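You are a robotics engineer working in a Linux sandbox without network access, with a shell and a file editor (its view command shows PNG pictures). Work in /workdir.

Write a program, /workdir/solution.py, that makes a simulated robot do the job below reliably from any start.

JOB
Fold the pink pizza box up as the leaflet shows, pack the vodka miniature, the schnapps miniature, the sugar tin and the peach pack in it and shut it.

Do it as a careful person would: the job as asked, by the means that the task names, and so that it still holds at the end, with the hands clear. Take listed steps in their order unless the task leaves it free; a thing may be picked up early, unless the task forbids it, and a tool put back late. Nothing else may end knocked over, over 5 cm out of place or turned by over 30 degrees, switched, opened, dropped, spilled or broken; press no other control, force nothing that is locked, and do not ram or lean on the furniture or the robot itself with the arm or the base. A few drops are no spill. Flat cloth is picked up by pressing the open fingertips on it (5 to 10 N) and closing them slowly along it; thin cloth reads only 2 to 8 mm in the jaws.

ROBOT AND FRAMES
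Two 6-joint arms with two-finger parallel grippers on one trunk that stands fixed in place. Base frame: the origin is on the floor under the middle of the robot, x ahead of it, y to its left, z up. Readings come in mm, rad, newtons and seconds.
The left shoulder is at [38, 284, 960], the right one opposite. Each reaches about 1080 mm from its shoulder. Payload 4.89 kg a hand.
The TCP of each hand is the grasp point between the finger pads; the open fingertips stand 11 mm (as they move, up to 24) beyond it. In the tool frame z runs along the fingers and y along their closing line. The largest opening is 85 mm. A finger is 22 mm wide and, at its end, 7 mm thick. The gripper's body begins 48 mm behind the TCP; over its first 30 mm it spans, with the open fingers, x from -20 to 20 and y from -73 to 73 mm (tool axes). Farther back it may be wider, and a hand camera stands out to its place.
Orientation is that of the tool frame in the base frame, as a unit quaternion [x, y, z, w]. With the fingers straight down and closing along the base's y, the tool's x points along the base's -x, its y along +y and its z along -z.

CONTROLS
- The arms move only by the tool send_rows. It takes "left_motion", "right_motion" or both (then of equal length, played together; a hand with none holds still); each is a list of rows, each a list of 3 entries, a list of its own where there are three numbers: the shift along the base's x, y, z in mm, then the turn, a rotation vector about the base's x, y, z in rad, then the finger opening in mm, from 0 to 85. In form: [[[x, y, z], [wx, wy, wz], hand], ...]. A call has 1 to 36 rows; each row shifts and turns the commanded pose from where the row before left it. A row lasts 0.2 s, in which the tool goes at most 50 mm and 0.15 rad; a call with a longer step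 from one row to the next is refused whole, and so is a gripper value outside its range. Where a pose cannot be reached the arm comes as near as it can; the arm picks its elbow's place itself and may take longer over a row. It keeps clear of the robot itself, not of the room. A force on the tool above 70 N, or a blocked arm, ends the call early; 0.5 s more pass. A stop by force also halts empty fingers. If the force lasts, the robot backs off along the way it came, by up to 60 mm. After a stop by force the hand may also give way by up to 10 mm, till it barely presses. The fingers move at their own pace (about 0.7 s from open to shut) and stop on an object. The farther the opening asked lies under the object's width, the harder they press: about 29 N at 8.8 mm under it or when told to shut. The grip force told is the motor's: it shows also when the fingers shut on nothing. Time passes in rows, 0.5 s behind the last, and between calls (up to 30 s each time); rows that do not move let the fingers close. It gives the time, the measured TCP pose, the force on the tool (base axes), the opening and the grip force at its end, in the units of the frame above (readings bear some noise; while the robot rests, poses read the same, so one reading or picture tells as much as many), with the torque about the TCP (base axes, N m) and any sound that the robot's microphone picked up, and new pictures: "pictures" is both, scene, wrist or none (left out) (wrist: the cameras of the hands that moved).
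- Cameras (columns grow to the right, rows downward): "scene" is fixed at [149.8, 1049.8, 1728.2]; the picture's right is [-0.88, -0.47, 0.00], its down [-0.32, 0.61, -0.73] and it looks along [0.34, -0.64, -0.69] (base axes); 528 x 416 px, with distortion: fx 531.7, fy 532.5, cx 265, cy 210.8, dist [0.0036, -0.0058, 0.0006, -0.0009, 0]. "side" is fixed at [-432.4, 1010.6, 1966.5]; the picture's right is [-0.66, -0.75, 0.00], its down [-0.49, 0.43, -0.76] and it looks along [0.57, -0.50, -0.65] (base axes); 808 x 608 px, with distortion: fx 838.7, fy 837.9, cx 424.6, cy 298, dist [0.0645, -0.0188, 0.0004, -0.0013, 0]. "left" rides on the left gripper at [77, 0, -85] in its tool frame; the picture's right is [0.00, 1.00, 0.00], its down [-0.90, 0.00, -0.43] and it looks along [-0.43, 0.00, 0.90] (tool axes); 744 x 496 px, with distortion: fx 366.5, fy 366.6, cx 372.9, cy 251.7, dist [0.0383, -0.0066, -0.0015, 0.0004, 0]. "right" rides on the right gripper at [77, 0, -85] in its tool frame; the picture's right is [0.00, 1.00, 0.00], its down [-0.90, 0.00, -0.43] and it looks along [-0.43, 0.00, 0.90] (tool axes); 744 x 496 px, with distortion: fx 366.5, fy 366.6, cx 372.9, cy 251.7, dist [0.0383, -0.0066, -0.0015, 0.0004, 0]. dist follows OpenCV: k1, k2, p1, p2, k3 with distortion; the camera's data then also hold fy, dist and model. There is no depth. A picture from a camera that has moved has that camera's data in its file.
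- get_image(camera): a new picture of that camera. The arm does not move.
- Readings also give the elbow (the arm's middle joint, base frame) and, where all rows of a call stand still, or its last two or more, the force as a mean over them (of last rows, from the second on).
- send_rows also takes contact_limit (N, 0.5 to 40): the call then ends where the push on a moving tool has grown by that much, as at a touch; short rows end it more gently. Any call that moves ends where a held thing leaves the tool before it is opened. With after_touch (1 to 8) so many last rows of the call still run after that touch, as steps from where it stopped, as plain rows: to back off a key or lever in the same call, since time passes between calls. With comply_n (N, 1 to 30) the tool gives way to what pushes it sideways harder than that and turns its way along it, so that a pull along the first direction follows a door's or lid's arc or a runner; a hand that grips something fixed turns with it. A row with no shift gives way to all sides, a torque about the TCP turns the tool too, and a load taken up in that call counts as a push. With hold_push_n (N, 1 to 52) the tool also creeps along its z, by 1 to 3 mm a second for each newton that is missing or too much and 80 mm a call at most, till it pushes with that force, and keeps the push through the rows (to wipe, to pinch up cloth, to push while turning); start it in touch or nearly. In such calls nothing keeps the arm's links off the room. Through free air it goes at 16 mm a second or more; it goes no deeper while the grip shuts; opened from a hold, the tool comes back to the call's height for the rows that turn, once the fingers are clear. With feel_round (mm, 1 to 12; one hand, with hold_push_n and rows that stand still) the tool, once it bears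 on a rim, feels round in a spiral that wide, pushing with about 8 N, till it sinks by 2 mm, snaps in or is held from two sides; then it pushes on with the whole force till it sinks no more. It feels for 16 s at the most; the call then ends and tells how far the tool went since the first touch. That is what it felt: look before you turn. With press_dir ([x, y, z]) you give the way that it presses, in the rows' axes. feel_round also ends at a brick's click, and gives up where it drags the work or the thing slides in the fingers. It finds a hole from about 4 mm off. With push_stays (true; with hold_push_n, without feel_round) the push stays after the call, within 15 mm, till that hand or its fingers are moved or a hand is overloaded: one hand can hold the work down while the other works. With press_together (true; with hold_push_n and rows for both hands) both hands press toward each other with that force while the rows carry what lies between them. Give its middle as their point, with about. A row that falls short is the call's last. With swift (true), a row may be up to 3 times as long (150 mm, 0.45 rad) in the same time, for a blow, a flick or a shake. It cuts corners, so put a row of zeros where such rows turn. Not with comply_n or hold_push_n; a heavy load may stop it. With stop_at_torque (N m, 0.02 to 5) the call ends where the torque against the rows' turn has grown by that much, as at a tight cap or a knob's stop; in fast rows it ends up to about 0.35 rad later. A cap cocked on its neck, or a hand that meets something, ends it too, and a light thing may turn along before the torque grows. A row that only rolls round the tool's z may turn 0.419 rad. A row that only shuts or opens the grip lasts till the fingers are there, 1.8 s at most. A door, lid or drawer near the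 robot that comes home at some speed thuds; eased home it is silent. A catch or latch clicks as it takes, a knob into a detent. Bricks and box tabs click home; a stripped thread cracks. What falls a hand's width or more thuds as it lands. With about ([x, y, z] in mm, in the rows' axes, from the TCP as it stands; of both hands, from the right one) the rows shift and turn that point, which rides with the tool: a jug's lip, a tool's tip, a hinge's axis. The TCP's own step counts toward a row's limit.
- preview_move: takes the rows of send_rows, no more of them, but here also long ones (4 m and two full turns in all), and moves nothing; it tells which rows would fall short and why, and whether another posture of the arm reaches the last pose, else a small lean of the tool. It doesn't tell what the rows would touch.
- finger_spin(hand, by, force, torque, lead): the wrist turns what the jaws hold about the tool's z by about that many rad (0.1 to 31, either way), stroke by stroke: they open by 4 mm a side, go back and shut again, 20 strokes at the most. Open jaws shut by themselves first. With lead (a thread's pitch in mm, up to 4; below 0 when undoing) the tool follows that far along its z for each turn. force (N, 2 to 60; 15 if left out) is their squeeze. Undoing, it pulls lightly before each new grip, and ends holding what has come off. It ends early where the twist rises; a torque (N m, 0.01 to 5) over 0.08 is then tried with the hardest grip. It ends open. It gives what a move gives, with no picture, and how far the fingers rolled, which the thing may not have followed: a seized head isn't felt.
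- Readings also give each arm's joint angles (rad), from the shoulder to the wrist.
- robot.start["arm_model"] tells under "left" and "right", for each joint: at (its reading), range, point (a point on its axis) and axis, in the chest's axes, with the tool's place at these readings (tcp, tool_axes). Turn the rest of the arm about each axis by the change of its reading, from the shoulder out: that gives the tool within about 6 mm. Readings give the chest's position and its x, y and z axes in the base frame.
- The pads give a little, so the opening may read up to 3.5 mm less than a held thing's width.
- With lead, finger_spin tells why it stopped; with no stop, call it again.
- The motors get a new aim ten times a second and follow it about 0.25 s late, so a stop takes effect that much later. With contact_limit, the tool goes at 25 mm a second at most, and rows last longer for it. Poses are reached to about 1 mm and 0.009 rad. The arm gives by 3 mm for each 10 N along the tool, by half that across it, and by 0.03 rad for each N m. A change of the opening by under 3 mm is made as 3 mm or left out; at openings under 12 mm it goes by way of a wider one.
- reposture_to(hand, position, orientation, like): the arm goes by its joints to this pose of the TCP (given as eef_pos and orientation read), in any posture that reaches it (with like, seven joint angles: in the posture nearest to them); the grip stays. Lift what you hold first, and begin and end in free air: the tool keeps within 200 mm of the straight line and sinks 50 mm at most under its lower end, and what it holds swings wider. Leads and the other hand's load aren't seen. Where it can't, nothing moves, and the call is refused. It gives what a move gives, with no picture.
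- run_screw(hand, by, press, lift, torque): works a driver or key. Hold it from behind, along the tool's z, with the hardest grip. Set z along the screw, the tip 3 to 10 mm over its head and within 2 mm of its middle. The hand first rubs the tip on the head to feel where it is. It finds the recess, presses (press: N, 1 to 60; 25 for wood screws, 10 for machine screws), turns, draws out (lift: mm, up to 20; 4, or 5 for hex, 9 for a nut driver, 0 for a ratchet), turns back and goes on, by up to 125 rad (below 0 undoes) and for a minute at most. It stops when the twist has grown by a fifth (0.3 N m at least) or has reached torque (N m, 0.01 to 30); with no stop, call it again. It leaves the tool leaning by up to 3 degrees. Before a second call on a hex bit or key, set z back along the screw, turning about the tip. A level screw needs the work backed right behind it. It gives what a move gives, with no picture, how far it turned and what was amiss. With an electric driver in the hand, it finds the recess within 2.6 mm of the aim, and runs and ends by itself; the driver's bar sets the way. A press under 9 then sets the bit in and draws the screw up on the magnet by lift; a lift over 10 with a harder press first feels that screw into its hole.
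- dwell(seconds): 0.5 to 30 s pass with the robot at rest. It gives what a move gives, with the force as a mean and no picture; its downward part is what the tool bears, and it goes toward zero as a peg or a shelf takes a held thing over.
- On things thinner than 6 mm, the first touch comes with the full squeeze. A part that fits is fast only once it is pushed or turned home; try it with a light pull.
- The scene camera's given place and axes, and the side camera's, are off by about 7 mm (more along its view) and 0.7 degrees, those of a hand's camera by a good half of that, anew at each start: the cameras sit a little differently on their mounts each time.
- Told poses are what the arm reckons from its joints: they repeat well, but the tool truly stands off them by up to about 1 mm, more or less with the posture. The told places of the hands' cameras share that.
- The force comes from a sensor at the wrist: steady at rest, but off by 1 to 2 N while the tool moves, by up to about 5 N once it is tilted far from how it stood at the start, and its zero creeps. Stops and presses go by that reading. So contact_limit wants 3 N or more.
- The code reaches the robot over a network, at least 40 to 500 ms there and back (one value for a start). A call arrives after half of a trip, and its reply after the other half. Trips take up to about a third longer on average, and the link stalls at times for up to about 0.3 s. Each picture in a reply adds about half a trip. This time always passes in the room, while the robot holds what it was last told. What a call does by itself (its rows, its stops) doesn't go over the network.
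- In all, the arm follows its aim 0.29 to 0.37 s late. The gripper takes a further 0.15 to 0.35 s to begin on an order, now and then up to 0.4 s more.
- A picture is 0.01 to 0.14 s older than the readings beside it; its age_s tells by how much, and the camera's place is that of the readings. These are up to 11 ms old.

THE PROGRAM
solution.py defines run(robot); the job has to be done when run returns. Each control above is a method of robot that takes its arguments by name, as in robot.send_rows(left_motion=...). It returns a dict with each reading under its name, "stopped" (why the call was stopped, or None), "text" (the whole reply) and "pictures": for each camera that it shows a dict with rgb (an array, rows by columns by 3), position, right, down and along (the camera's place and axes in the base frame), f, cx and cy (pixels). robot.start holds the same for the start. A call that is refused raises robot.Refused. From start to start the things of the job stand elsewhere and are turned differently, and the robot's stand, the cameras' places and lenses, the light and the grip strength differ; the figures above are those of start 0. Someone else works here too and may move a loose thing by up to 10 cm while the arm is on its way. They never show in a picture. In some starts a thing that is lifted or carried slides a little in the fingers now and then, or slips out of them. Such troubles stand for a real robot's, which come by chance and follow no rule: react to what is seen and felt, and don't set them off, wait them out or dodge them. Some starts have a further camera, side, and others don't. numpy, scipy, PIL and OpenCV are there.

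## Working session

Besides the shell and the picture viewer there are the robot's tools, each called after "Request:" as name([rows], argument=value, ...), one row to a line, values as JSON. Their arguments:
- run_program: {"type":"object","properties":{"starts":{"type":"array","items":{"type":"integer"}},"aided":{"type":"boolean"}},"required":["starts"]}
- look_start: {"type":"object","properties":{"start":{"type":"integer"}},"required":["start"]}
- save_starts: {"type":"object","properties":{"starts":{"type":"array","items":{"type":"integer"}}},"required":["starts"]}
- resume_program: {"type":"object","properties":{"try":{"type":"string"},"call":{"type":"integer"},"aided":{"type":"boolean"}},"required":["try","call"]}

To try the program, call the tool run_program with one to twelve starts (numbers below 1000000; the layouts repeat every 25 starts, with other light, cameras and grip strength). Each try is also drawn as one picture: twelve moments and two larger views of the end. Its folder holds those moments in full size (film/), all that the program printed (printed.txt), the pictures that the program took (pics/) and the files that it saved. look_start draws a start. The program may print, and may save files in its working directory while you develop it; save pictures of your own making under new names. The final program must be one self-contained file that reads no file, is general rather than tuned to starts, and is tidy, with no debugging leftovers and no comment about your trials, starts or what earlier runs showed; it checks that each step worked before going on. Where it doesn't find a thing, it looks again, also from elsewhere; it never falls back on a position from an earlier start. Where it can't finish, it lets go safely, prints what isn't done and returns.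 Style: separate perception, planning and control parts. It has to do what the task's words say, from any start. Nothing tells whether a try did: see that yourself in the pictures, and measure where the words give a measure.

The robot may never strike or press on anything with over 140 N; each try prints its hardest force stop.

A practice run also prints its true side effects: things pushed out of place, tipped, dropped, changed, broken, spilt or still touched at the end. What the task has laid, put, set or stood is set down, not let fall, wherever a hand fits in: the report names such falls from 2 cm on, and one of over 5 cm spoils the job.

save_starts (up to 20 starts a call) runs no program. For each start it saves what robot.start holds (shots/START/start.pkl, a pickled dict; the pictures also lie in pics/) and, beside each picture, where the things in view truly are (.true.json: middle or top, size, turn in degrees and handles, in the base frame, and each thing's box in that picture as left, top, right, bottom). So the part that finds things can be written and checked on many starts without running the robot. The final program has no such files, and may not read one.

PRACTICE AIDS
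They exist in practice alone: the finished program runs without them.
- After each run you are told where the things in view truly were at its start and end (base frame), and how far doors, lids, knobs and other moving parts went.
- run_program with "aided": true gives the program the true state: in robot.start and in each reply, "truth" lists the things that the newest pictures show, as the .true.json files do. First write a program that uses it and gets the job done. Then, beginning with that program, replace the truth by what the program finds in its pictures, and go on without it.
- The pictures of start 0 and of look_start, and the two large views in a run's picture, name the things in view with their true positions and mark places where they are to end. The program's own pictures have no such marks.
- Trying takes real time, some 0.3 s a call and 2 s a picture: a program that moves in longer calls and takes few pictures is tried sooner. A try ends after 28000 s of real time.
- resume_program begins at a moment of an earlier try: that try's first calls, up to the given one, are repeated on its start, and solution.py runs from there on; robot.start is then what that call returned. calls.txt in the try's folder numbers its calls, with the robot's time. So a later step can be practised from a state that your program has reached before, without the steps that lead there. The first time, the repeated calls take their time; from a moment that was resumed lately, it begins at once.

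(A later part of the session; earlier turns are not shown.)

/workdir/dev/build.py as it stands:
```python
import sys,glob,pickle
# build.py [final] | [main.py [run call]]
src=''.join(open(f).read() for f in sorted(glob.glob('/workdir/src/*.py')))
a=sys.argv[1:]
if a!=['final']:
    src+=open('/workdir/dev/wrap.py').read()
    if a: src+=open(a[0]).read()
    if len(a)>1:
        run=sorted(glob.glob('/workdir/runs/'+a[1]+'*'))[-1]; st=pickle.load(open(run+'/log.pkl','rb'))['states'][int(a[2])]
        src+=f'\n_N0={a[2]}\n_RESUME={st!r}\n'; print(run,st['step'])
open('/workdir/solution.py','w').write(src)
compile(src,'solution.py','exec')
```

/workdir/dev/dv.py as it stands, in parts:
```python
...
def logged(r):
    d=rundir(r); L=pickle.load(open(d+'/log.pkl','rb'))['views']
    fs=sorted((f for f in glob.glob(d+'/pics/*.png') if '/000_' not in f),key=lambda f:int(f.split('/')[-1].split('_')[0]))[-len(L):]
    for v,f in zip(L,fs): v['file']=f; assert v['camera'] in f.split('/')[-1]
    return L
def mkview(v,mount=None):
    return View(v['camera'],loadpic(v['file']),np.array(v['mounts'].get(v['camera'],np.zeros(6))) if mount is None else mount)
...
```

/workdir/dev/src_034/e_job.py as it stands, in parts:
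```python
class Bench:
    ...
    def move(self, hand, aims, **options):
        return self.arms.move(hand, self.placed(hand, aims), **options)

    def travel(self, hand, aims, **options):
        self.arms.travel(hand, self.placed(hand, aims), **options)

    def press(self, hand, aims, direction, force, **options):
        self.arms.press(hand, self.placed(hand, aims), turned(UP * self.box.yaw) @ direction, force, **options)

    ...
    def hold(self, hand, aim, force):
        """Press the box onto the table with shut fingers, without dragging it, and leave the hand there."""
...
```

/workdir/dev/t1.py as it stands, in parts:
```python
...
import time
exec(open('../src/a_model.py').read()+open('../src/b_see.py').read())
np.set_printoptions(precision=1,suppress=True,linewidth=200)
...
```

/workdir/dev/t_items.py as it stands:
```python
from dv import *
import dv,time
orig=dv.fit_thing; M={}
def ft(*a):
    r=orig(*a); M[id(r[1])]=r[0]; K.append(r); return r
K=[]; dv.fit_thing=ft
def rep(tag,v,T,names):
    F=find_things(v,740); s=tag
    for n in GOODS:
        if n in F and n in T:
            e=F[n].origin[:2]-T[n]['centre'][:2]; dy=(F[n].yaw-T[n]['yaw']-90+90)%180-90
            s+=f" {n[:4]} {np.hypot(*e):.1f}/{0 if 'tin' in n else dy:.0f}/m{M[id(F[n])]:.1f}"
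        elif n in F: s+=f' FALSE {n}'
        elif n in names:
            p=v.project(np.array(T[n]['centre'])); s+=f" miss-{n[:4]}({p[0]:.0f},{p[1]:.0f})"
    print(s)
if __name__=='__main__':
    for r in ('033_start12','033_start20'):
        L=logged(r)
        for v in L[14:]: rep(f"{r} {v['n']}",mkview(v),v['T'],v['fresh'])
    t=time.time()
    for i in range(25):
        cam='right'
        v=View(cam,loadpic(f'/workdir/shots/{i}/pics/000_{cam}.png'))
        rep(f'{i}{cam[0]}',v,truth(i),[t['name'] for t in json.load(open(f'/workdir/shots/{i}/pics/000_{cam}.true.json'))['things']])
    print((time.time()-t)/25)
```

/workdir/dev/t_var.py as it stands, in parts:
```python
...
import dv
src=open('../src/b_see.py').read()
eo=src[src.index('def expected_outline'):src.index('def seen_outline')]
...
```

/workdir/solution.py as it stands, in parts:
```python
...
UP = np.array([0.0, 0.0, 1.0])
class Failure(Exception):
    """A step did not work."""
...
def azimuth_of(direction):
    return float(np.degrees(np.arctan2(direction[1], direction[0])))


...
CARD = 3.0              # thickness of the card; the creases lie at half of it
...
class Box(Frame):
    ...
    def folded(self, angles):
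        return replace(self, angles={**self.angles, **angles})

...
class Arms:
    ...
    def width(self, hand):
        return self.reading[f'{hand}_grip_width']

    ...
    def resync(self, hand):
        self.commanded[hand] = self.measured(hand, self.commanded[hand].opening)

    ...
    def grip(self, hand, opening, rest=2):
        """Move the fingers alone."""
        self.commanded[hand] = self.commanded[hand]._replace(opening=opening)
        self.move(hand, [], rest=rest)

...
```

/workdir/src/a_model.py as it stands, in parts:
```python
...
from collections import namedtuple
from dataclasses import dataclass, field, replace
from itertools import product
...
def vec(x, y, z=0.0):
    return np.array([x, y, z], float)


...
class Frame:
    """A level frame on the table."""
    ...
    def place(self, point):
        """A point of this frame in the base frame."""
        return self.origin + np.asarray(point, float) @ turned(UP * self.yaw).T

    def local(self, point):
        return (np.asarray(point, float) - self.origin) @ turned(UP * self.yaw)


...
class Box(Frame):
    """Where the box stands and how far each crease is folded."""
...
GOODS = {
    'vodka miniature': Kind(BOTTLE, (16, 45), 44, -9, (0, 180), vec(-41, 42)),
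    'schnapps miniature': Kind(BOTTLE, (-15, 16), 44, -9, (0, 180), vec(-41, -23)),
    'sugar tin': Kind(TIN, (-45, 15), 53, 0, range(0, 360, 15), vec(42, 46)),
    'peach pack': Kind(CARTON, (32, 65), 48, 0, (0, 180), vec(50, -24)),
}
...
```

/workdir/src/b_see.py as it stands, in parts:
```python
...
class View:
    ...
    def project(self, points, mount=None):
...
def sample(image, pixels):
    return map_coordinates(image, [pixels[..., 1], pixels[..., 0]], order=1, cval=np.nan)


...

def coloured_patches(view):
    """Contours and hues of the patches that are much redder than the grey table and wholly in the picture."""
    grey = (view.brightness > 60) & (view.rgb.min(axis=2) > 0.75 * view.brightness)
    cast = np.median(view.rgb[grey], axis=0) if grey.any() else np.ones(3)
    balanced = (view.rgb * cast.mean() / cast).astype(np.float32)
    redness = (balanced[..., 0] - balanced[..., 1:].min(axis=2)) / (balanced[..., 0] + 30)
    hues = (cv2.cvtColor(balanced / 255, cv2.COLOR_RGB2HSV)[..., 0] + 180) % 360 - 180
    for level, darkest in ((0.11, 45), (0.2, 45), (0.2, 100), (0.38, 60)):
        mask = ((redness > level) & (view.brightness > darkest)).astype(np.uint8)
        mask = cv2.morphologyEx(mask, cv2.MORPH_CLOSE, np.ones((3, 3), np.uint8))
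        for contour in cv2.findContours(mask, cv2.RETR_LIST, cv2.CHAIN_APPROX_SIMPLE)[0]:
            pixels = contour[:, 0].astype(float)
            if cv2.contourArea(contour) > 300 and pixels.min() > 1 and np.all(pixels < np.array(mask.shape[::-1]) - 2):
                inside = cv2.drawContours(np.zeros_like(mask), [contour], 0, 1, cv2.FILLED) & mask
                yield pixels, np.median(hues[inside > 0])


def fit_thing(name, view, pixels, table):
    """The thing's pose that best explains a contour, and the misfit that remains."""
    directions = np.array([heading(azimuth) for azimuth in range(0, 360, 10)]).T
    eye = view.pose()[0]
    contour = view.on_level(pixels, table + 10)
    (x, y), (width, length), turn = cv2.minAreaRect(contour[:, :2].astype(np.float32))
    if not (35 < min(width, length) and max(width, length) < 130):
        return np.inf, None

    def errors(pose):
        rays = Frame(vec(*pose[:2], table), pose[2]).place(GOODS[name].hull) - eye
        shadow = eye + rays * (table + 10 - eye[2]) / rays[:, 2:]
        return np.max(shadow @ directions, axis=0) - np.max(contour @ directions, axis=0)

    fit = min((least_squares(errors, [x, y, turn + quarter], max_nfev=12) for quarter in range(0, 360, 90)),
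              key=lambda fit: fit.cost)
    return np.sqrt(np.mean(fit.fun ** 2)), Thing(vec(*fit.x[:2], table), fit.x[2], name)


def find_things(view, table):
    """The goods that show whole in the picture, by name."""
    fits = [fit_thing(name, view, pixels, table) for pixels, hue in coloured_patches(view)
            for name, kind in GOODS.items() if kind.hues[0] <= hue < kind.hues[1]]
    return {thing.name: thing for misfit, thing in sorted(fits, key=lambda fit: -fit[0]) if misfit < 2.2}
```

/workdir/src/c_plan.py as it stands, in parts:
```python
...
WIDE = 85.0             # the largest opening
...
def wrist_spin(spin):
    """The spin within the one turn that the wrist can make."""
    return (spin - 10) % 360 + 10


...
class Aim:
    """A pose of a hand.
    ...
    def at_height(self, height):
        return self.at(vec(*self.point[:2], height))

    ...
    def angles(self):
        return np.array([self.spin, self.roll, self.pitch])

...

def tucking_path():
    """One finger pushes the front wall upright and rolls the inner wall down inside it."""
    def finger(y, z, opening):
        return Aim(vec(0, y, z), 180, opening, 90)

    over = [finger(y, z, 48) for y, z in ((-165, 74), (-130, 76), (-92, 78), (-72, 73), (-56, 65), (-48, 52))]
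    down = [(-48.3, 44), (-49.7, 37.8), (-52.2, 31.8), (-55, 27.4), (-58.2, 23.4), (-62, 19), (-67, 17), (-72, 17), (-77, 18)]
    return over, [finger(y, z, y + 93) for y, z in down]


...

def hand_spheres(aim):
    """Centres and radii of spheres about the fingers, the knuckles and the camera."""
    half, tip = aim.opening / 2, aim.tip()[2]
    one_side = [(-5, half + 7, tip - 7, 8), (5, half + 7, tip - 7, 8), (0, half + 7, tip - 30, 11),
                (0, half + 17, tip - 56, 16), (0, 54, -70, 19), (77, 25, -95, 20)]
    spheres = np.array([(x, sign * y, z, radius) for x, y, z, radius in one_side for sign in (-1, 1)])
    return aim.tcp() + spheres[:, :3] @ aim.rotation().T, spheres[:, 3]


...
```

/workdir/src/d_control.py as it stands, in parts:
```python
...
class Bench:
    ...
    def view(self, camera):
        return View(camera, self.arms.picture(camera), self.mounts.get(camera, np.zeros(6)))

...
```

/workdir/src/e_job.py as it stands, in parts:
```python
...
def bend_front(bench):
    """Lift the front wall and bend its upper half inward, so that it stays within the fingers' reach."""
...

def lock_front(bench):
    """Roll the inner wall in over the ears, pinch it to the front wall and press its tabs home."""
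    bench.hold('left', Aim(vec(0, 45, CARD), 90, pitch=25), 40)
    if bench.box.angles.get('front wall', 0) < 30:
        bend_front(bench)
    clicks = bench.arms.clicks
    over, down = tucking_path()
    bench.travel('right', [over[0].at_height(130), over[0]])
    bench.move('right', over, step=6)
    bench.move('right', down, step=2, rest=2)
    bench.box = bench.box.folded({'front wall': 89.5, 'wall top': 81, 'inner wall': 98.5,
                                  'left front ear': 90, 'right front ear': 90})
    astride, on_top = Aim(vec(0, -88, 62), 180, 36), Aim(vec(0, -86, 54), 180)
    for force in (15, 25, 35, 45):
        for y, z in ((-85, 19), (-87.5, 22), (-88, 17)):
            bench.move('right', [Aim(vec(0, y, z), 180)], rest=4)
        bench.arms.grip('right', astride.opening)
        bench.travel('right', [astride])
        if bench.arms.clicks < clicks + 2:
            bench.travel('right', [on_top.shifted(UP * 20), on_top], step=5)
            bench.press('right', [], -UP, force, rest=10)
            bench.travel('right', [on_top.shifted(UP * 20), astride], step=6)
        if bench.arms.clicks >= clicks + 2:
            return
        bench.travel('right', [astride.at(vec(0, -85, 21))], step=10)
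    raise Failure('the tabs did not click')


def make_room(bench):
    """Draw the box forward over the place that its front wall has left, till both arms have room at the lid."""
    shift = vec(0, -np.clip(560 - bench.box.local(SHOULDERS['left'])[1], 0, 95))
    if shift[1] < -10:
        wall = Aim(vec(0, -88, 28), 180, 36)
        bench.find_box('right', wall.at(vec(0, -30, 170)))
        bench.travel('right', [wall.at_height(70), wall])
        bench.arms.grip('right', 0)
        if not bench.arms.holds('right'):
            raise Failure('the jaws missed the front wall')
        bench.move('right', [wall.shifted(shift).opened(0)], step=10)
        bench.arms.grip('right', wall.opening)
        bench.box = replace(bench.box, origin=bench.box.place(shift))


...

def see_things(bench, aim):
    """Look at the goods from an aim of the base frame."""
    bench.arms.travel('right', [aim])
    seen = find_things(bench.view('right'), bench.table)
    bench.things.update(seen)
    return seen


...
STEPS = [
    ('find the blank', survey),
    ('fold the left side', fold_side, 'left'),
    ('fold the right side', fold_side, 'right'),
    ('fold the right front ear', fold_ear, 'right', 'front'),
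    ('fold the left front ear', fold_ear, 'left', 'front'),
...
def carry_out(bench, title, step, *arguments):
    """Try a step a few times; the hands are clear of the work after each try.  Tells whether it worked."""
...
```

View /workdir/dev/m.png

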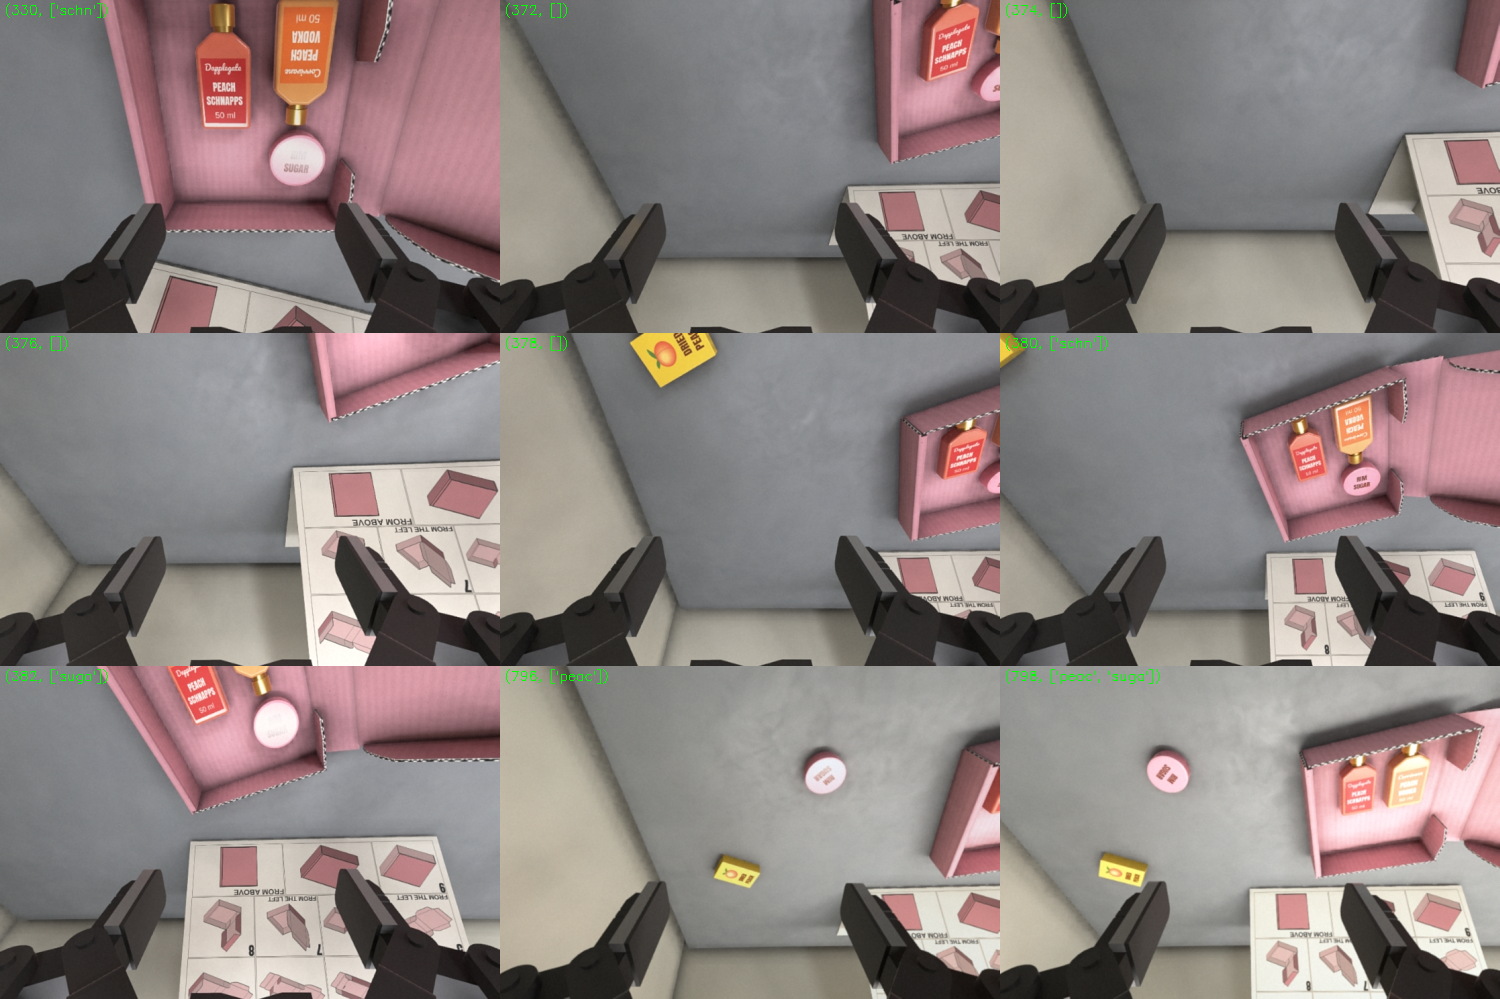

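```bash
cd /workdir && python3 - <<'E'
b=open('src/b_see.py').read()
old=b[b.index('def coloured_patches('):b.index('def fit_thing(')]
b=b.replace(old,'''def patches(view):
    """Contours and hues of the patches that stand out from the grey table or from the pink card."""
    grey = (view.brightness > 60) & (view.rgb.min(axis=2) > 0.75 * view.brightness) & (view.pinkness < 0.04)
    cast = np.median(view.rgb[grey], axis=0) if grey.any() else np.ones(3)
    balanced = view.rgb * cast.mean() / cast
    red, green, blue = np.moveaxis(balanced, 2, 0)
    redness = (red - np.minimum(green, blue)) / (red + 30) * (red > 45)
    yellowness = (green - blue) / (red + 30)
    masks = [redness > 0.11, redness > 0.2, (redness > 0.15) & (red > 100)]
    masks += [(redness > 0.11) & (yellowness + redness / 4 > level) for level in (0.07, 0.12)]
    for level in range(150, 241, 15):       # the tin's lid is bright, and white where it glares
        masks += [red > level, (red > level) | (redness > 0.11)]
    for mask in masks:
        mask = cv2.morphologyEx(mask.astype(np.uint8), cv2.MORPH_CLOSE, np.ones((3, 3), np.uint8))
        for contour in cv2.findContours(mask, cv2.RETR_LIST, cv2.CHAIN_APPROX_SIMPLE)[0]:
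            pixels, area = contour[:, 0].astype(float), cv2.contourArea(contour)
            whole = pixels.min() > 1 and np.all(pixels < np.array(mask.shape[::-1]) - 2)
            if whole and area > max(300, 0.85 * cv2.contourArea(cv2.convexHull(contour))):
                inside = cv2.drawContours(np.zeros_like(mask), [contour], 0, 1, cv2.FILLED)
                hue, saturation, value = rgb_to_hsv(*cv2.mean(balanced, inside)[:3])
                if saturation > 0.04 and value > 0.8 * cast.mean():
                    yield pixels, (hue * 360 + 180) % 360 - 180


''').replace('coloured_patches','patches')
open('src/b_see.py','w').write(b)
a=open('src/a_model.py').read()
a=a.replace("from dataclasses","from colorsys import rgb_to_hsv\nfrom dataclasses")
a=a.replace("(16, 45)","(18, 45)").replace("(-15, 16)","(-15, 18)").replace("(-45, 15)","(-60, 15)")
open('src/a_model.py','w').write(a)
E
cd dev && cat > t_items2.py <<'E'
from dv import *
import dv,time
from collections import defaultdict
orig=dv.fit_thing; M={}; K=[]
def ft(*a):
    r=orig(*a); M[id(r[1])]=(r[0],sys._getframe(1).f_locals.get('hue')); K.append(r); return r
dv.fit_thing=ft
S=defaultdict(list); bad=[]; t0=time.time(); N=0
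for r in sys.argv[1:]:
    for v in [v for v in logged(r) if 'see_things' in v['tag'][0]][:26]:
        w=mkview(v); F=find_things(w,740); T=v['T']; b=Box(np.array(v['origin']),v['yaw']); N+=1
        for n in GOODS:
            if n not in T: continue
            c=np.array(T[n]['centre']); inb=np.abs(b.local(c)[:2]).max()<100; p=w.project(Frame(vec(*c[:2],740),T[n]['yaw']+90).place(GOODS[n].hull))
            vis=p.min()>3 and p[:,0].max()<740 and p[:,1].max()<492 and np.nanmin(sample(cv2.blur(w.brightness,(9,9)),p))>62
            if n in F:
                e=np.hypot(*(F[n].origin[:2]-c[:2])); S[n[:4],inb].append((e,*M[id(F[n])]))
                if e>5: bad.append((r,v['n'],n[:4],inb,'err',round(e),round(M[id(F[n])][0],1)))
            elif vis: bad.append((r,v['n'],n[:4],inb,'miss'))
for k,a in sorted(S.items()): a=np.array(a,float); print(k,len(a),'err',np.percentile(a[:,0],[50,90]),'mis',np.percentile(a[:,1],[50,100]),'hue',a[:,2].min().round(),a[:,2].max().round())
print([' '.join(map(str,b)).replace('_start','/') for b in bad],(time.time()-t0)/N)
E
python3 t_items2.py 035_start6 035_start13; python3 t_items.py | grep -c miss;  python3 t_items.py | grep -E "FALSE| [2-9][0-9]\.| [0-9]{3}\."
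```

```text
('peac', np.False_) 19 err [0.8 1.3] mis [0.6 1.1] hue 49.0 52.0
('schn', np.False_) 4 err [0.6 0.9] mis [0.6 0.7] hue 7.0 9.0
('schn', np.True_) 3 err [2.1 2.3] mis [0.9 1. ] hue 7.0 8.0
('suga', np.False_) 15 err [0.5 1.1] mis [0.4 0.8] hue -41.0 -9.0
('suga', np.True_) 3 err [2.5 4.1] mis [1.3 2. ] hue -1.0 2.0
('vodk', np.False_) 5 err [0.7 1.1] mis [0.6 0.9] hue 23.0 29.0
('vodk', np.True_) 2 err [4.8 4.9] mis [1. 1.] hue 23.0 28.0
['035/6 339 schn True miss', '035/6 341 suga True miss', '035/6 352 schn True miss', '035/6 354 suga True miss', '035/13 315 vodk True miss', '035/13 315 schn True miss', '035/13 327 vodk True miss', '035/13 327 schn True miss', '035/13 339 vodk True miss', '035/13 339 schn True miss'] 0.27061002529584444
20
```

```bash
cd /workdir && python3 - <<'E'
c=open('src/c_plan.py').read()
old=c[c.index('def tucking_path('):c.index('def hand_spheres(')]
c=c.replace(old,'''def inner_finger(*places):
    """Aims at the front wall for the finger on the box's inside; each place is its y, its z and the opening."""
    return [Aim(vec(0, y, z), 180, opening, 90) for y, z, opening in places]


# The finger pushes the bent front wall upright and comes over its top ...
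OVER_THE_TOP = inner_finger((-165, 74, 48), (-130, 76, 48), (-92, 78, 48), (-72, 73, 48), (-56, 65, 48), (-48, 52, 48),
                            (-47.3, 45, 46), (-47.8, 38, 45), (-48.7, 31, 44))
# ... or the other one does, if the inner wall has been rolled in before and has sprung back.
FROM_BOTH_SIDES = inner_finger((-48, 28, 85), (-8, 28, 85), *((y, 20, y + 93) for y in range(-11, -48, -4)))
# It then slides down to the inner wall's foot, while the other finger backs the front wall.
DOWN_THE_INSIDE = inner_finger((-50.3, 23, 43), (-53.6, 15, 39), (-56.5, 12, 36), (-59.7, 9.2, 33), (-64, 7.5, 29))


def lookouts(box, wall):
    """Aims, in the base frame, from which the right hand sees the table between the wall and the box."""
    inland = np.cross(wall.normal, UP)
    foot = box.origin - wall.distance(box.origin) * wall.normal
    return [Aim(foot + depth * inland + distance * wall.normal + UP * 280, wrist_spin(azimuth_of(-inland)), WIDE)
            for depth, distance in ((-60, 250), (60, 200), (-160, 200), (60, 370), (-160, 400), (-30, 540))]


''')
open('src/c_plan.py','w').write(c)
e=open('src/e_job.py').read()
old=e[e.index('def lock_front('):e.index('def make_room(')]
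e=e.replace(old,'''def roll_in(bench):
    """Roll the inner wall down over the ears and pinch it to the front wall, so that the tabs come over their slots."""
    path = FROM_BOTH_SIDES if bench.box.angles['inner wall'] > 25 else OVER_THE_TOP
    bench.travel('right', [path[0].at_height(130), path[0]])
    bench.move('right', path, step=5)
    bench.move('right', DOWN_THE_INSIDE, step=2, rest=2)
    bench.box = bench.box.folded({'front wall': 61, 'wall top': 64, 'inner wall': 42})
    bench.move('right', [Aim(vec(0, -82, 11), 180)], rest=5)
    for pull in (8, 16, 24, 32):
        bench.press('right', [], vec(0, -1), pull, rest=6)
        if 7 < bench.arms.width('right') < 11:
            break
    else:
        raise Failure('the inner wall did not close on the front wall')
    bench.box = bench.box.folded({'front wall': 89.5, 'wall top': 88, 'inner wall': 91,
                                  'left front ear': 90, 'right front ear': 90})
    bench.arms.resync('right')
    bench.arms.grip('right', 30)
    bench.travel('right', [Aim(vec(0, -88, 75), 180, 30)])


def lock_front(bench):
    bench.hold('left', Aim(vec(0, 45, CARD), 90, pitch=25), 40)
    if bench.box.angles.get('front wall', 0) < 30:
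        bend_front(bench)
    if bench.box.angles['inner wall'] < 80:
        roll_in(bench)
    on_top = Aim(vec(0, -86, 56), 180)
    bench.travel('right', [on_top.at_height(80)])
    bench.travel('right', [on_top], step=8)
    for force in (28, 40, 50):
        bench.press('right', [], -UP, force, rest=10)
        if bench.arms.clicks >= 2:
            return
    raise Failure('the tabs did not click')


''')
open('src/e_job.py','w').write(e)
E
cat > dev/m_from.py <<'E'
def _main(bench):
    titles=[s[0] for s in STEPS]
    a=[i for i,t in enumerate(titles) if _FIRST in t][0]; b=[i for i,t in enumerate(titles) if _LAST in t][0]
    exec(_PRE)
    for step in STEPS[a:b+1]:
        if not carry_out(bench,*step): print('FAILED',step[0]); return
E
cat > dev/from.sh <<'E'
#!/bin/bash
# from.sh RUN first last [call] [pre]
cd /workdir; n=${4:-$(grep -B1 -m1 "^   # .*$2" runs/$1/log.txt | head -1 | cut -d' ' -f1)}
python3 dev/build.py dev/m_from.py $1 $n >/dev/null; printf '_FIRST="%s"; _LAST="%s"; _PRE="%s"\n' "$2" "$3" "$5" >> solution.py; echo call $n
E
chmod +x dev/from.sh; dev/from.sh 035_start12 lock shut
```

```text
call 108
```

```bash
cd /workdir && wc -l src/*.py && cat src/a_model.py src/b_see.py
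```

```text
  167 src/a_model.py
  290 src/b_see.py
  310 src/c_plan.py
  177 src/d_control.py
  333 src/e_job.py
 1277 total
"""Fold the pizza box from its flat blank, pack the four things into it and shut it.

Lengths are in mm, angles in degrees, forces in N.  The box frame has its origin on the
table under the middle of the box's floor, x toward the right side and y toward the lid.
"""
import re
from collections import namedtuple
from colorsys import rgb_to_hsv
from dataclasses import dataclass, field, replace
from itertools import product

import cv2
import numpy as np
from scipy.ndimage import gaussian_filter1d, map_coordinates
from scipy.optimize import least_squares
from scipy.spatial import KDTree
from scipy.spatial.transform import Rotation

HANDS = ('left', 'right')
UP = np.array([0.0, 0.0, 1.0])


class Failure(Exception):
    """A step did not work."""


# ======================================================================================
# Geometry and the models of the blank and the goods
# ======================================================================================

def vec(x, y, z=0.0):
    return np.array([x, y, z], float)


def heading(azimuth):
    return vec(np.cos(np.radians(azimuth)), np.sin(np.radians(azimuth)))


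def azimuth_of(direction):
    return float(np.degrees(np.arctan2(direction[1], direction[0])))


def turned(degrees):
    """Rotation matrix of a rotation vector given in degrees."""
    return Rotation.from_rotvec(np.radians(degrees)).as_matrix()


Panel = namedtuple('Panel', 'parent hinge outward outline')


def blank_panels():
    """The flat blank.  A panel folds up about a line through hinge, across its outward azimuth."""
    def strip(parent, y0, y1, half0, half1=None):
        half1 = half1 or half0
        return Panel(parent, (0, y0), 90 if y1 > y0 else 270,
                     [(-half0, y0), (half0, y0), (half1, y1), (-half1, y1)])

    panels = {
        'floor': strip(None, -91.5, 91.5, 101.5),
        'front wall': strip('floor', -91.5, -140.7, 103),
        'wall top': strip('front wall', -140.7, -147.4, 98.5),
        'inner wall': strip('wall top', -147.4, -195, 98.5, 96),
        'back wall': strip('floor', 91.5, 140.6, 101.5),
        'lid': strip('back wall', 140.6, 313.6, 97),
        'flap': strip('lid', 313.6, 354, 92, 80),
    }
    paired = {
        'side': ('floor', (101.5, 0), 0, [(101.5, -88.2), (150.5, -88.2), (150.5, 88.2), (101.5, 88.2)]),
        'front ear': ('{} side', (0, -88.2), 270,
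                      [(104.5, -88.2), (148.5, -88.2), (148.5, -128), (138.5, -148), (104.5, -148)]),
        'back ear': ('{} side', (0, 88.2), 90,
                     [(104.5, 88.2), (148.5, 88.2), (148.5, 124), (138.5, 144), (104.5, 144)]),
        'tab': ('inner wall', (0, -195), 270, [(40, -195), (73, -195), (71, -198), (42, -198)]),
        'wing': ('lid', (97, 0), 0, [(97, 147), (105, 148.5), (115, 154), (123, 163), (131, 176),
                                     (138, 191), (138, 291), (97, 306)]),
    }
    for side, sign in (('right', 1), ('left', -1)):
        for name, (parent, (hx, hy), outward, outline) in paired.items():
            panels[f'{side} {name}'] = Panel(parent.format(side), (sign * hx, hy), (90 + sign * (outward - 90)) % 360,
                                             [(sign * x, y) for x, y in outline])
    return panels


PANELS = blank_panels()
CARD = 3.0              # thickness of the card; the creases lie at half of it
USUAL_TABLE = 740.0     # first guess of the table's height, which is then measured


@dataclass
class Frame:
    """A level frame on the table."""
    origin: np.ndarray
    yaw: float

    def place(self, point):
        """A point of this frame in the base frame."""
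        return self.origin + np.asarray(point, float) @ turned(UP * self.yaw).T

    def local(self, point):
        return (np.asarray(point, float) - self.origin) @ turned(UP * self.yaw)


@dataclass
class Box(Frame):
    """Where the box stands and how far each crease is folded."""
    angles: dict = field(default_factory=dict)

    def folded(self, angles):
        return replace(self, angles={**self.angles, **angles})

    def frames(self):
        """For each panel, the rotation and shift from the flat blank to the base frame."""
        frames = {None: (turned(UP * self.yaw), self.origin)}
        for name, panel in PANELS.items():
            rotation, shift = frames[panel.parent]
            if self.angles.get(name):
                hinge = vec(*panel.hinge, CARD / 2)
                fold = turned(heading(panel.outward - 90) * self.angles[name])
                rotation, shift = rotation @ fold, shift + rotation @ (hinge - fold @ hinge)
            frames[name] = rotation, shift
        return [frames[name] for name in PANELS]

    def carry(self, panel_numbers, points):
        """Points of the flat blank, each on the panel with the given number, in the base frame."""
        rotations, shifts = map(np.array, zip(*self.frames()))
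        return np.einsum('nij,...nj->...ni', rotations[panel_numbers], points) + shifts[panel_numbers]




def prism(outline, bottom, top):
    return [(x, sign * y, z) for x, y in outline for sign in (-1, 1) for z in (bottom, top)]


# hull: corners, the long axis along x; hues: the range of its colour; grip: x of the grip point;
# turns: the turns under which it can be gripped; slot: its place in the box.
Kind = namedtuple('Kind', 'hull hues width grip turns slot')
BOTTLE = np.array(prism([(-47, 19), (-44, 22), (20, 22)], 5, 16) + prism([(-45, 18), (18, 18)], 0, 21)
                  + prism([(47, 6.5)], 4.5, 16.5))
TIN = np.array(prism([26.5 * heading(angle)[:2] for angle in range(0, 181, 15)], 1, 19.5))
CARTON = np.array(prism([(-37.5, 24), (37.5, 24)], 0, 20))
GOODS = {
    'vodka miniature': Kind(BOTTLE, (18, 45), 44, -9, (0, 180), vec(-41, 42)),
    'schnapps miniature': Kind(BOTTLE, (-15, 18), 44, -9, (0, 180), vec(-41, -23)),
    'sugar tin': Kind(TIN, (-60, 15), 53, 0, range(0, 360, 15), vec(42, 46)),
    'peach pack': Kind(CARTON, (32, 65), 48, 0, (0, 180), vec(50, -24)),
}


@dataclass
class Thing(Frame):
    """One of the goods as it lies on the table."""
    name: str

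    @property
    def kind(self):
        return GOODS[self.name]


@dataclass
class Wall:
    """The wall at the table's right end."""
    normal: np.ndarray
    offset: float

    def distance(self, points):
        return points @ self.normal - self.offset
# ======================================================================================
# Perception
# ======================================================================================

class View:
    """A picture with its camera.  mount is the camera's error: a shift and a turn in its own axes."""

    def __init__(self, camera, picture, mount=np.zeros(6)):
        self.camera = camera
        self.mount = mount
        self.rgb = cv2.GaussianBlur(np.asarray(picture['rgb'], np.float32), (0, 0), 0.8)
        self.told_position = np.array(picture['position'], float)
        self.told_axes = Rotation.from_matrix(np.c_[picture['right'], picture['down'], picture['along']]).as_matrix()
        self.focal = np.array([picture['f'], picture.get('fy', picture['f'])])
        self.centre = np.array([picture['cx'], picture['cy']])
        self.distortion = picture.get('dist', [0] * 5)
        red, green, blue = np.moveaxis(self.rgb, 2, 0)
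        glare = np.maximum(green - 150, 0) / 1000       # overexposed card turns white
        pinkness = (red + blue - 2 * green) / (red + blue + 2 * green + 80) + glare
        self.pinkness = cv2.morphologyEx(pinkness, cv2.MORPH_CLOSE, cv2.getStructuringElement(cv2.MORPH_ELLIPSE, (9, 9)))
        self.brightness = self.rgb.max(axis=2)

    def pose(self, mount=None):
        mount = self.mount if mount is None else mount
        return self.told_position + self.told_axes @ mount[:3], self.told_axes @ turned(mount[3:])

    def project(self, points, mount=None):
        position, axes = self.pose(mount)
        local = (points - position) @ axes
        x, y = np.moveaxis(np.clip(local[..., :2] / np.maximum(local[..., 2:], 1), -20, 20), -1, 0)
        k1, k2, p1, p2, k3 = self.distortion
        r2 = np.minimum(x * x + y * y, 2.5)
        radial = 1 + r2 * (k1 + r2 * (k2 + r2 * k3)) + 2 * (p1 * y + p2 * x)
        return np.stack([x * radial + p2 * r2, y * radial + p1 * r2], -1) * self.focal + self.centre

    def on_level(self, pixels, height):
        """Where the pixels' rays meet a level plane."""
        position, axes = self.pose()
        plain = cv2.undistortPoints(((pixels - self.centre) / self.focal)[:, None], np.eye(3), np.array(self.distortion, float))
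        rays = np.c_[plain[:, 0], np.ones(len(plain))] @ axes.T
        return position + rays * (height - position[2]) / np.minimum(rays[:, 2:], -0.05)

    def from_above(self, image, points):
        """The image resampled at a grid of points of the room; NaN where the picture ends."""
        pixels = self.project(points).astype(np.float32)
        return cv2.remap(image, pixels, None, cv2.INTER_LINEAR, borderValue=(np.nan,) * 4)


def sample(image, pixels):
    return map_coordinates(image, [pixels[..., 1], pixels[..., 0]], order=1, cval=np.nan)


def level_grid(centre, half, cell):
    """A square, level grid of points: rows run along y, columns along x."""
    x, y = np.meshgrid(*[np.arange(-half, half + cell / 2, cell)] * 2)
    return centre + np.stack([x, y, np.zeros_like(x)], -1)


def rim_points(spacing=5.0):
    """Points along the rims of all panels: panel numbers, places and directions on the flat blank."""
    numbers, places, directions = [], [], []
    for number, panel in enumerate(PANELS.values()):
        corners = [vec(x, y, CARD / 2) for x, y in panel.outline]
        for a, b in zip(corners, corners[1:] + corners[:1]):
            length = np.linalg.norm(b - a)
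            count = int(length / spacing)
            for k in range(1, count):
                numbers.append(number)
                places.append(a + (b - a) * k / count)
                directions.append((b - a) / length)
    return np.array(numbers), np.array(places), np.array(directions)


RIM = rim_points()
Outline = namedtuple('Outline', 'panels points pixels normals')


def silhouette(box, view):
    mask = np.zeros(view.pinkness.shape, np.uint8)
    for panel, (rotation, shift) in zip(PANELS.values(), box.frames()):
        corners = np.array([(x, y, z) for x, y in panel.outline for z in (0, CARD)]) @ rotation.T + shift
        cv2.fillConvexPoly(mask, cv2.convexHull(np.round(view.project(corners) * 8).astype(np.int32)), 1, shift=3)
    return mask.astype(np.float32)


def expected_outline(box, view):
    """The rim points that should part card from background in the picture, with outward normals."""
    numbers, places, directions = RIM
    rim = box.carry(numbers, np.array([places, places + directions, places + UP]))
    middle, ahead, upper = view.project(rim)
    normals = (ahead - middle)[:, ::-1] * [1, -1]
    normals /= np.linalg.norm(normals, axis=1, keepdims=True) + 1e-9
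    mask = silhouette(box, view)
    step = sum(sample(mask, middle - k * normals) - sample(mask, middle + k * normals) for k in (5, 9)) / 2
    normals *= np.sign(np.nan_to_num(step))[:, None]
    seen_face = np.sign(np.sum((rim[2] - rim[0]) * (view.pose()[0] - rim[0]), axis=1))
    outer_face = np.sign(np.sum((upper - middle) * normals, axis=1))
    points = places + np.outer(seen_face + outer_face, UP * CARD / 4)
    keep = np.abs(step) > 0.95
    numbers, points = numbers[keep], points[keep]
    return Outline(numbers, points, view.project(box.carry(numbers, points)), normals[keep])


def seen_outline(box, view, span):
    """The expected outline, moved onto the card's edge where one shows within span pixels."""
    expected = expected_outline(box, view)
    offsets = np.arange(-span - 4, span + 4.1, 0.5)
    lines = expected.pixels[:, None] + offsets[:, None] * expected.normals[:, None]
    along = expected.normals[:, None, ::-1] * [1, -1]
    profiles = np.mean([sample(view.pinkness, lines + k * along) for k in (-2, 0, 2)], axis=0)
    profiles = np.minimum(profiles, 0.13)
    slopes = np.nan_to_num(-gaussian_filter1d(profiles, 2.0, axis=1, order=1))
    best = 8 + np.argmax(slopes[:, 8:-8], axis=1)
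    rows = np.arange(len(best))
    before, peak, after = (slopes[rows, best + k] for k in (-1, 0, 1))
    shift = offsets[best] + 0.25 * (after - before) / np.maximum(2 * peak - before - after, 1e-9)
    inside, outside = profiles[rows, best - 8], profiles[rows, best + 8]
    keep = ((peak >= np.maximum(before, after)) & (inside > 0.04) & (inside - outside > 0.035)
            & (sample(view.brightness, lines[rows, best + 8]) > 40))
    pixels = expected.pixels + shift[:, None] * expected.normals
    return Outline(expected.panels[keep], expected.points[keep], pixels[keep], expected.normals[keep])


def outline_errors(box, view, outline, mount=None):
    pixels = view.project(box.carry(outline.panels, outline.points), mount)
    return np.sum((pixels - outline.pixels) * outline.normals, axis=1)


def agreement(box, view):
    """The share of the expected outline that the picture bears out, where the dark hands don't hide it."""
    in_sight = np.sum(sample(view.brightness, expected_outline(box, view).pixels) > 65)
    return len(seen_outline(box, view, 2).panels) / max(in_sight, 60)


def fit_box(box, view):
    """Fit the box's place and the angles of its folded panels to a picture."""
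    scales = np.array([3, 3, 1] + [5] * len(box.angles), float)

    def changed(x):
        dx, dy, dyaw, *folds = x * scales
        angles = {name: angle + fold for (name, angle), fold in zip(box.angles.items(), folds)}
        return Box(box.origin + vec(dx, dy), box.yaw + dyaw, angles)

    def errors(x, outline):
        return np.concatenate([x, outline_errors(changed(x), view, outline)])

    x = np.zeros(len(scales))
    for span in (14, 7, 3):
        outline = seen_outline(changed(x), view, span)
        x = least_squares(errors, x, args=(outline,), loss='cauchy', f_scale=span / 4, max_nfev=15).x
    return changed(x)


def calibrate(box, views, height_doubt):
    """Fit the flat blank's place, the table's height and each camera's mount to several views."""
    cameras = sorted({view.camera for view in views})
    scales = np.array([30, 30, height_doubt, 10] + ([2.5] * 3 + [0.25] * 3) * len(cameras))

    def changed(x):
        values = x * scales
        return (replace(box, origin=box.origin + values[:3], yaw=box.yaw + values[3]),
                dict(zip(cameras, values[4:].reshape(-1, 6))))

    def errors(x, outlines):
        moved, mounts = changed(x)
        return np.concatenate([np.repeat(x, 100) / 3] + [outline_errors(moved, view, outline, mounts[view.camera])
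                                                         for view, outline in zip(views, outlines)])

    x = np.zeros(len(scales))
    for span in (20, 10, 5, 3):
        outlines = [seen_outline(changed(x)[0], view, span) for view in views]
        x = least_squares(errors, x, args=(outlines,), loss='soft_l1', f_scale=span / 4, max_nfev=15).x
        for view in views:
            view.mount = changed(x)[1][view.camera]
    return changed(x)


def search_box(box, views, half, turns, cell=5.0):
    """The place within half of the box's present one, turned by one of turns, that best fits the pictures."""
    radius = 380
    grid = level_grid(box.origin, half + radius, cell)
    slopes = np.zeros(grid.shape[:2] + (2,), np.float32)
    for view in views:
        pinkness = view.from_above(np.clip(view.pinkness, 0, 0.11), grid)
        slopes += np.nan_to_num(np.stack(np.gradient(pinkness), -1))
    slopes = cv2.GaussianBlur(slopes, (0, 0), 1.2)
    eye = views[0].pose()[0]
    shadows = []
    for panel, (rotation, shift) in zip(PANELS.values(), box.frames()):
        rays = np.array([vec(x, y) for x, y in panel.outline]) @ rotation.T + shift - eye
        shadows.append(eye + rays * (box.origin[2] - eye[2]) / np.minimum(rays[:, 2:], -20) - box.origin)
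    found = []
    for turn in turns:
        shape = np.zeros((int(2 * radius / cell) + 1,) * 2, np.uint8)
        for shadow in shadows:
            corners = ((shadow @ turned(UP * turn).T)[:, :2] + radius) / cell
            cv2.fillPoly(shape, [np.round(corners * 8).astype(np.int32)], 1, shift=3)
        template = np.stack(np.gradient(shape.astype(np.float32)), -1)
        _, score, _, (column, row) = cv2.minMaxLoc(cv2.matchTemplate(slopes, template, cv2.TM_CCORR))
        found.append((score, column * cell - half, row * cell - half, turn))
    _, dx, dy, turn = max(found)
    return replace(box, origin=box.origin + vec(dx, dy), yaw=box.yaw + turn)


def relocate(box, view):
    """The box where the picture shows it, also if it has been moved a long way."""
    rough = search_box(box, [view], 130, range(-30, 31, 3))
    near, far = fit_box(box, view), fit_box(search_box(rough, [view], 40, range(-6, 7, 2)), view)
    return replace(far if agreement(far, view) > agreement(near, view) + 0.2 else near, angles=box.angles)


def likeliest(box, view, changes):
    """The box as it is or with one of the changed angles, whichever covers the picture's pink best."""
    evidence = np.clip((view.pinkness - 0.05) / 0.03, -1, 1) * (view.brightness > 60)

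    def merit(change):
        surprise = sum(abs(angle - box.angles.get(name, 0)) for name, angle in change.items())
        return np.sum(silhouette(box.folded(change), view) * evidence) - 10 * surprise

    return box.folded(max([{}, *changes], key=merit))


def find_wall(views, centre, cell=4.0):
    """The wall at the table's right end: the line about centre where beige turns into grey."""
    grid = level_grid(centre, 400, cell)
    slopes = np.zeros(grid.shape)
    for view in views:
        red, green, blue = np.moveaxis(view.rgb, 2, 0)
        plain = (view.brightness > 50) & (np.abs(red - green) < 0.2 * green)
        warmth = np.where(plain, (red + green - 2 * blue) / (red + green + 2 * blue + 1), np.nan)
        by_y, by_x = np.gradient(cv2.GaussianBlur(view.from_above(warmth, grid), (7, 7), 1.5))
        slopes[..., :2] += np.clip(np.nan_to_num(np.stack([by_x, by_y], -1)), -0.02, 0.02)
    found = []
    for azimuth in range(60, 170):
        normal = heading(azimuth)
        steps, edges = np.histogram((grid - centre) @ normal, np.arange(-300, 301, cell), weights=slopes @ normal)
        steps = gaussian_filter1d(steps, 1.0)
        found.append((steps.min(), azimuth, centre @ normal + edges[steps.argmin()] + cell / 2))
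    _, azimuth, offset = min(found)
    return Wall(heading(azimuth), offset)


def patches(view):
    """Contours and hues of the patches that stand out from the grey table or from the pink card."""
    grey = (view.brightness > 60) & (view.rgb.min(axis=2) > 0.75 * view.brightness) & (view.pinkness < 0.04)
    cast = np.median(view.rgb[grey], axis=0) if grey.any() else np.ones(3)
    balanced = view.rgb * cast.mean() / cast
    red, green, blue = np.moveaxis(balanced, 2, 0)
    redness = (red - np.minimum(green, blue)) / (red + 30) * (red > 45)
    yellowness = (green - blue) / (red + 30)
    masks = [redness > 0.11, redness > 0.2, (redness > 0.15) & (red > 100)]
    masks += [(redness > 0.11) & (yellowness + redness / 4 > level) for level in (0.07, 0.12)]
    for level in range(150, 241, 15):       # the tin's lid is bright, and white where it glares
        masks += [red > level, (red > level) | (redness > 0.11)]
    for mask in masks:
        mask = cv2.morphologyEx(mask.astype(np.uint8), cv2.MORPH_CLOSE, np.ones((3, 3), np.uint8))
        for contour in cv2.findContours(mask, cv2.RETR_LIST, cv2.CHAIN_APPROX_SIMPLE)[0]:
            pixels, area = contour[:, 0].astype(float), cv2.contourArea(contour)
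            whole = pixels.min() > 1 and np.all(pixels < np.array(mask.shape[::-1]) - 2)
            if whole and area > max(300, 0.85 * cv2.contourArea(cv2.convexHull(contour))):
                inside = cv2.drawContours(np.zeros_like(mask), [contour], 0, 1, cv2.FILLED)
                hue, saturation, value = rgb_to_hsv(*cv2.mean(balanced, inside)[:3])
                if saturation > 0.04 and value > 0.8 * cast.mean():
                    yield pixels, (hue * 360 + 180) % 360 - 180


def fit_thing(name, view, pixels, table):
    """The thing's pose that best explains a contour, and the misfit that remains."""
    directions = np.array([heading(azimuth) for azimuth in range(0, 360, 10)]).T
    eye = view.pose()[0]
    contour = view.on_level(pixels, table + 10)
    (x, y), (width, length), turn = cv2.minAreaRect(contour[:, :2].astype(np.float32))
    if not (35 < min(width, length) and max(width, length) < 130):
        return np.inf, None

    def errors(pose):
        rays = Frame(vec(*pose[:2], table), pose[2]).place(GOODS[name].hull) - eye
        shadow = eye + rays * (table + 10 - eye[2]) / rays[:, 2:]
        return np.max(shadow @ directions, axis=0) - np.max(contour @ directions, axis=0)

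    fit = min((least_squares(errors, [x, y, turn + quarter], max_nfev=12) for quarter in range(0, 360, 90)),
              key=lambda fit: fit.cost)
    return np.sqrt(np.mean(fit.fun ** 2)), Thing(vec(*fit.x[:2], table), fit.x[2], name)


def find_things(view, table):
    """The goods that show whole in the picture, by name."""
    fits = [fit_thing(name, view, pixels, table) for pixels, hue in patches(view)
            for name, kind in GOODS.items() if kind.hues[0] <= hue < kind.hues[1]]
    return {thing.name: thing for misfit, thing in sorted(fits, key=lambda fit: -fit[0]) if misfit < 2.2}
```

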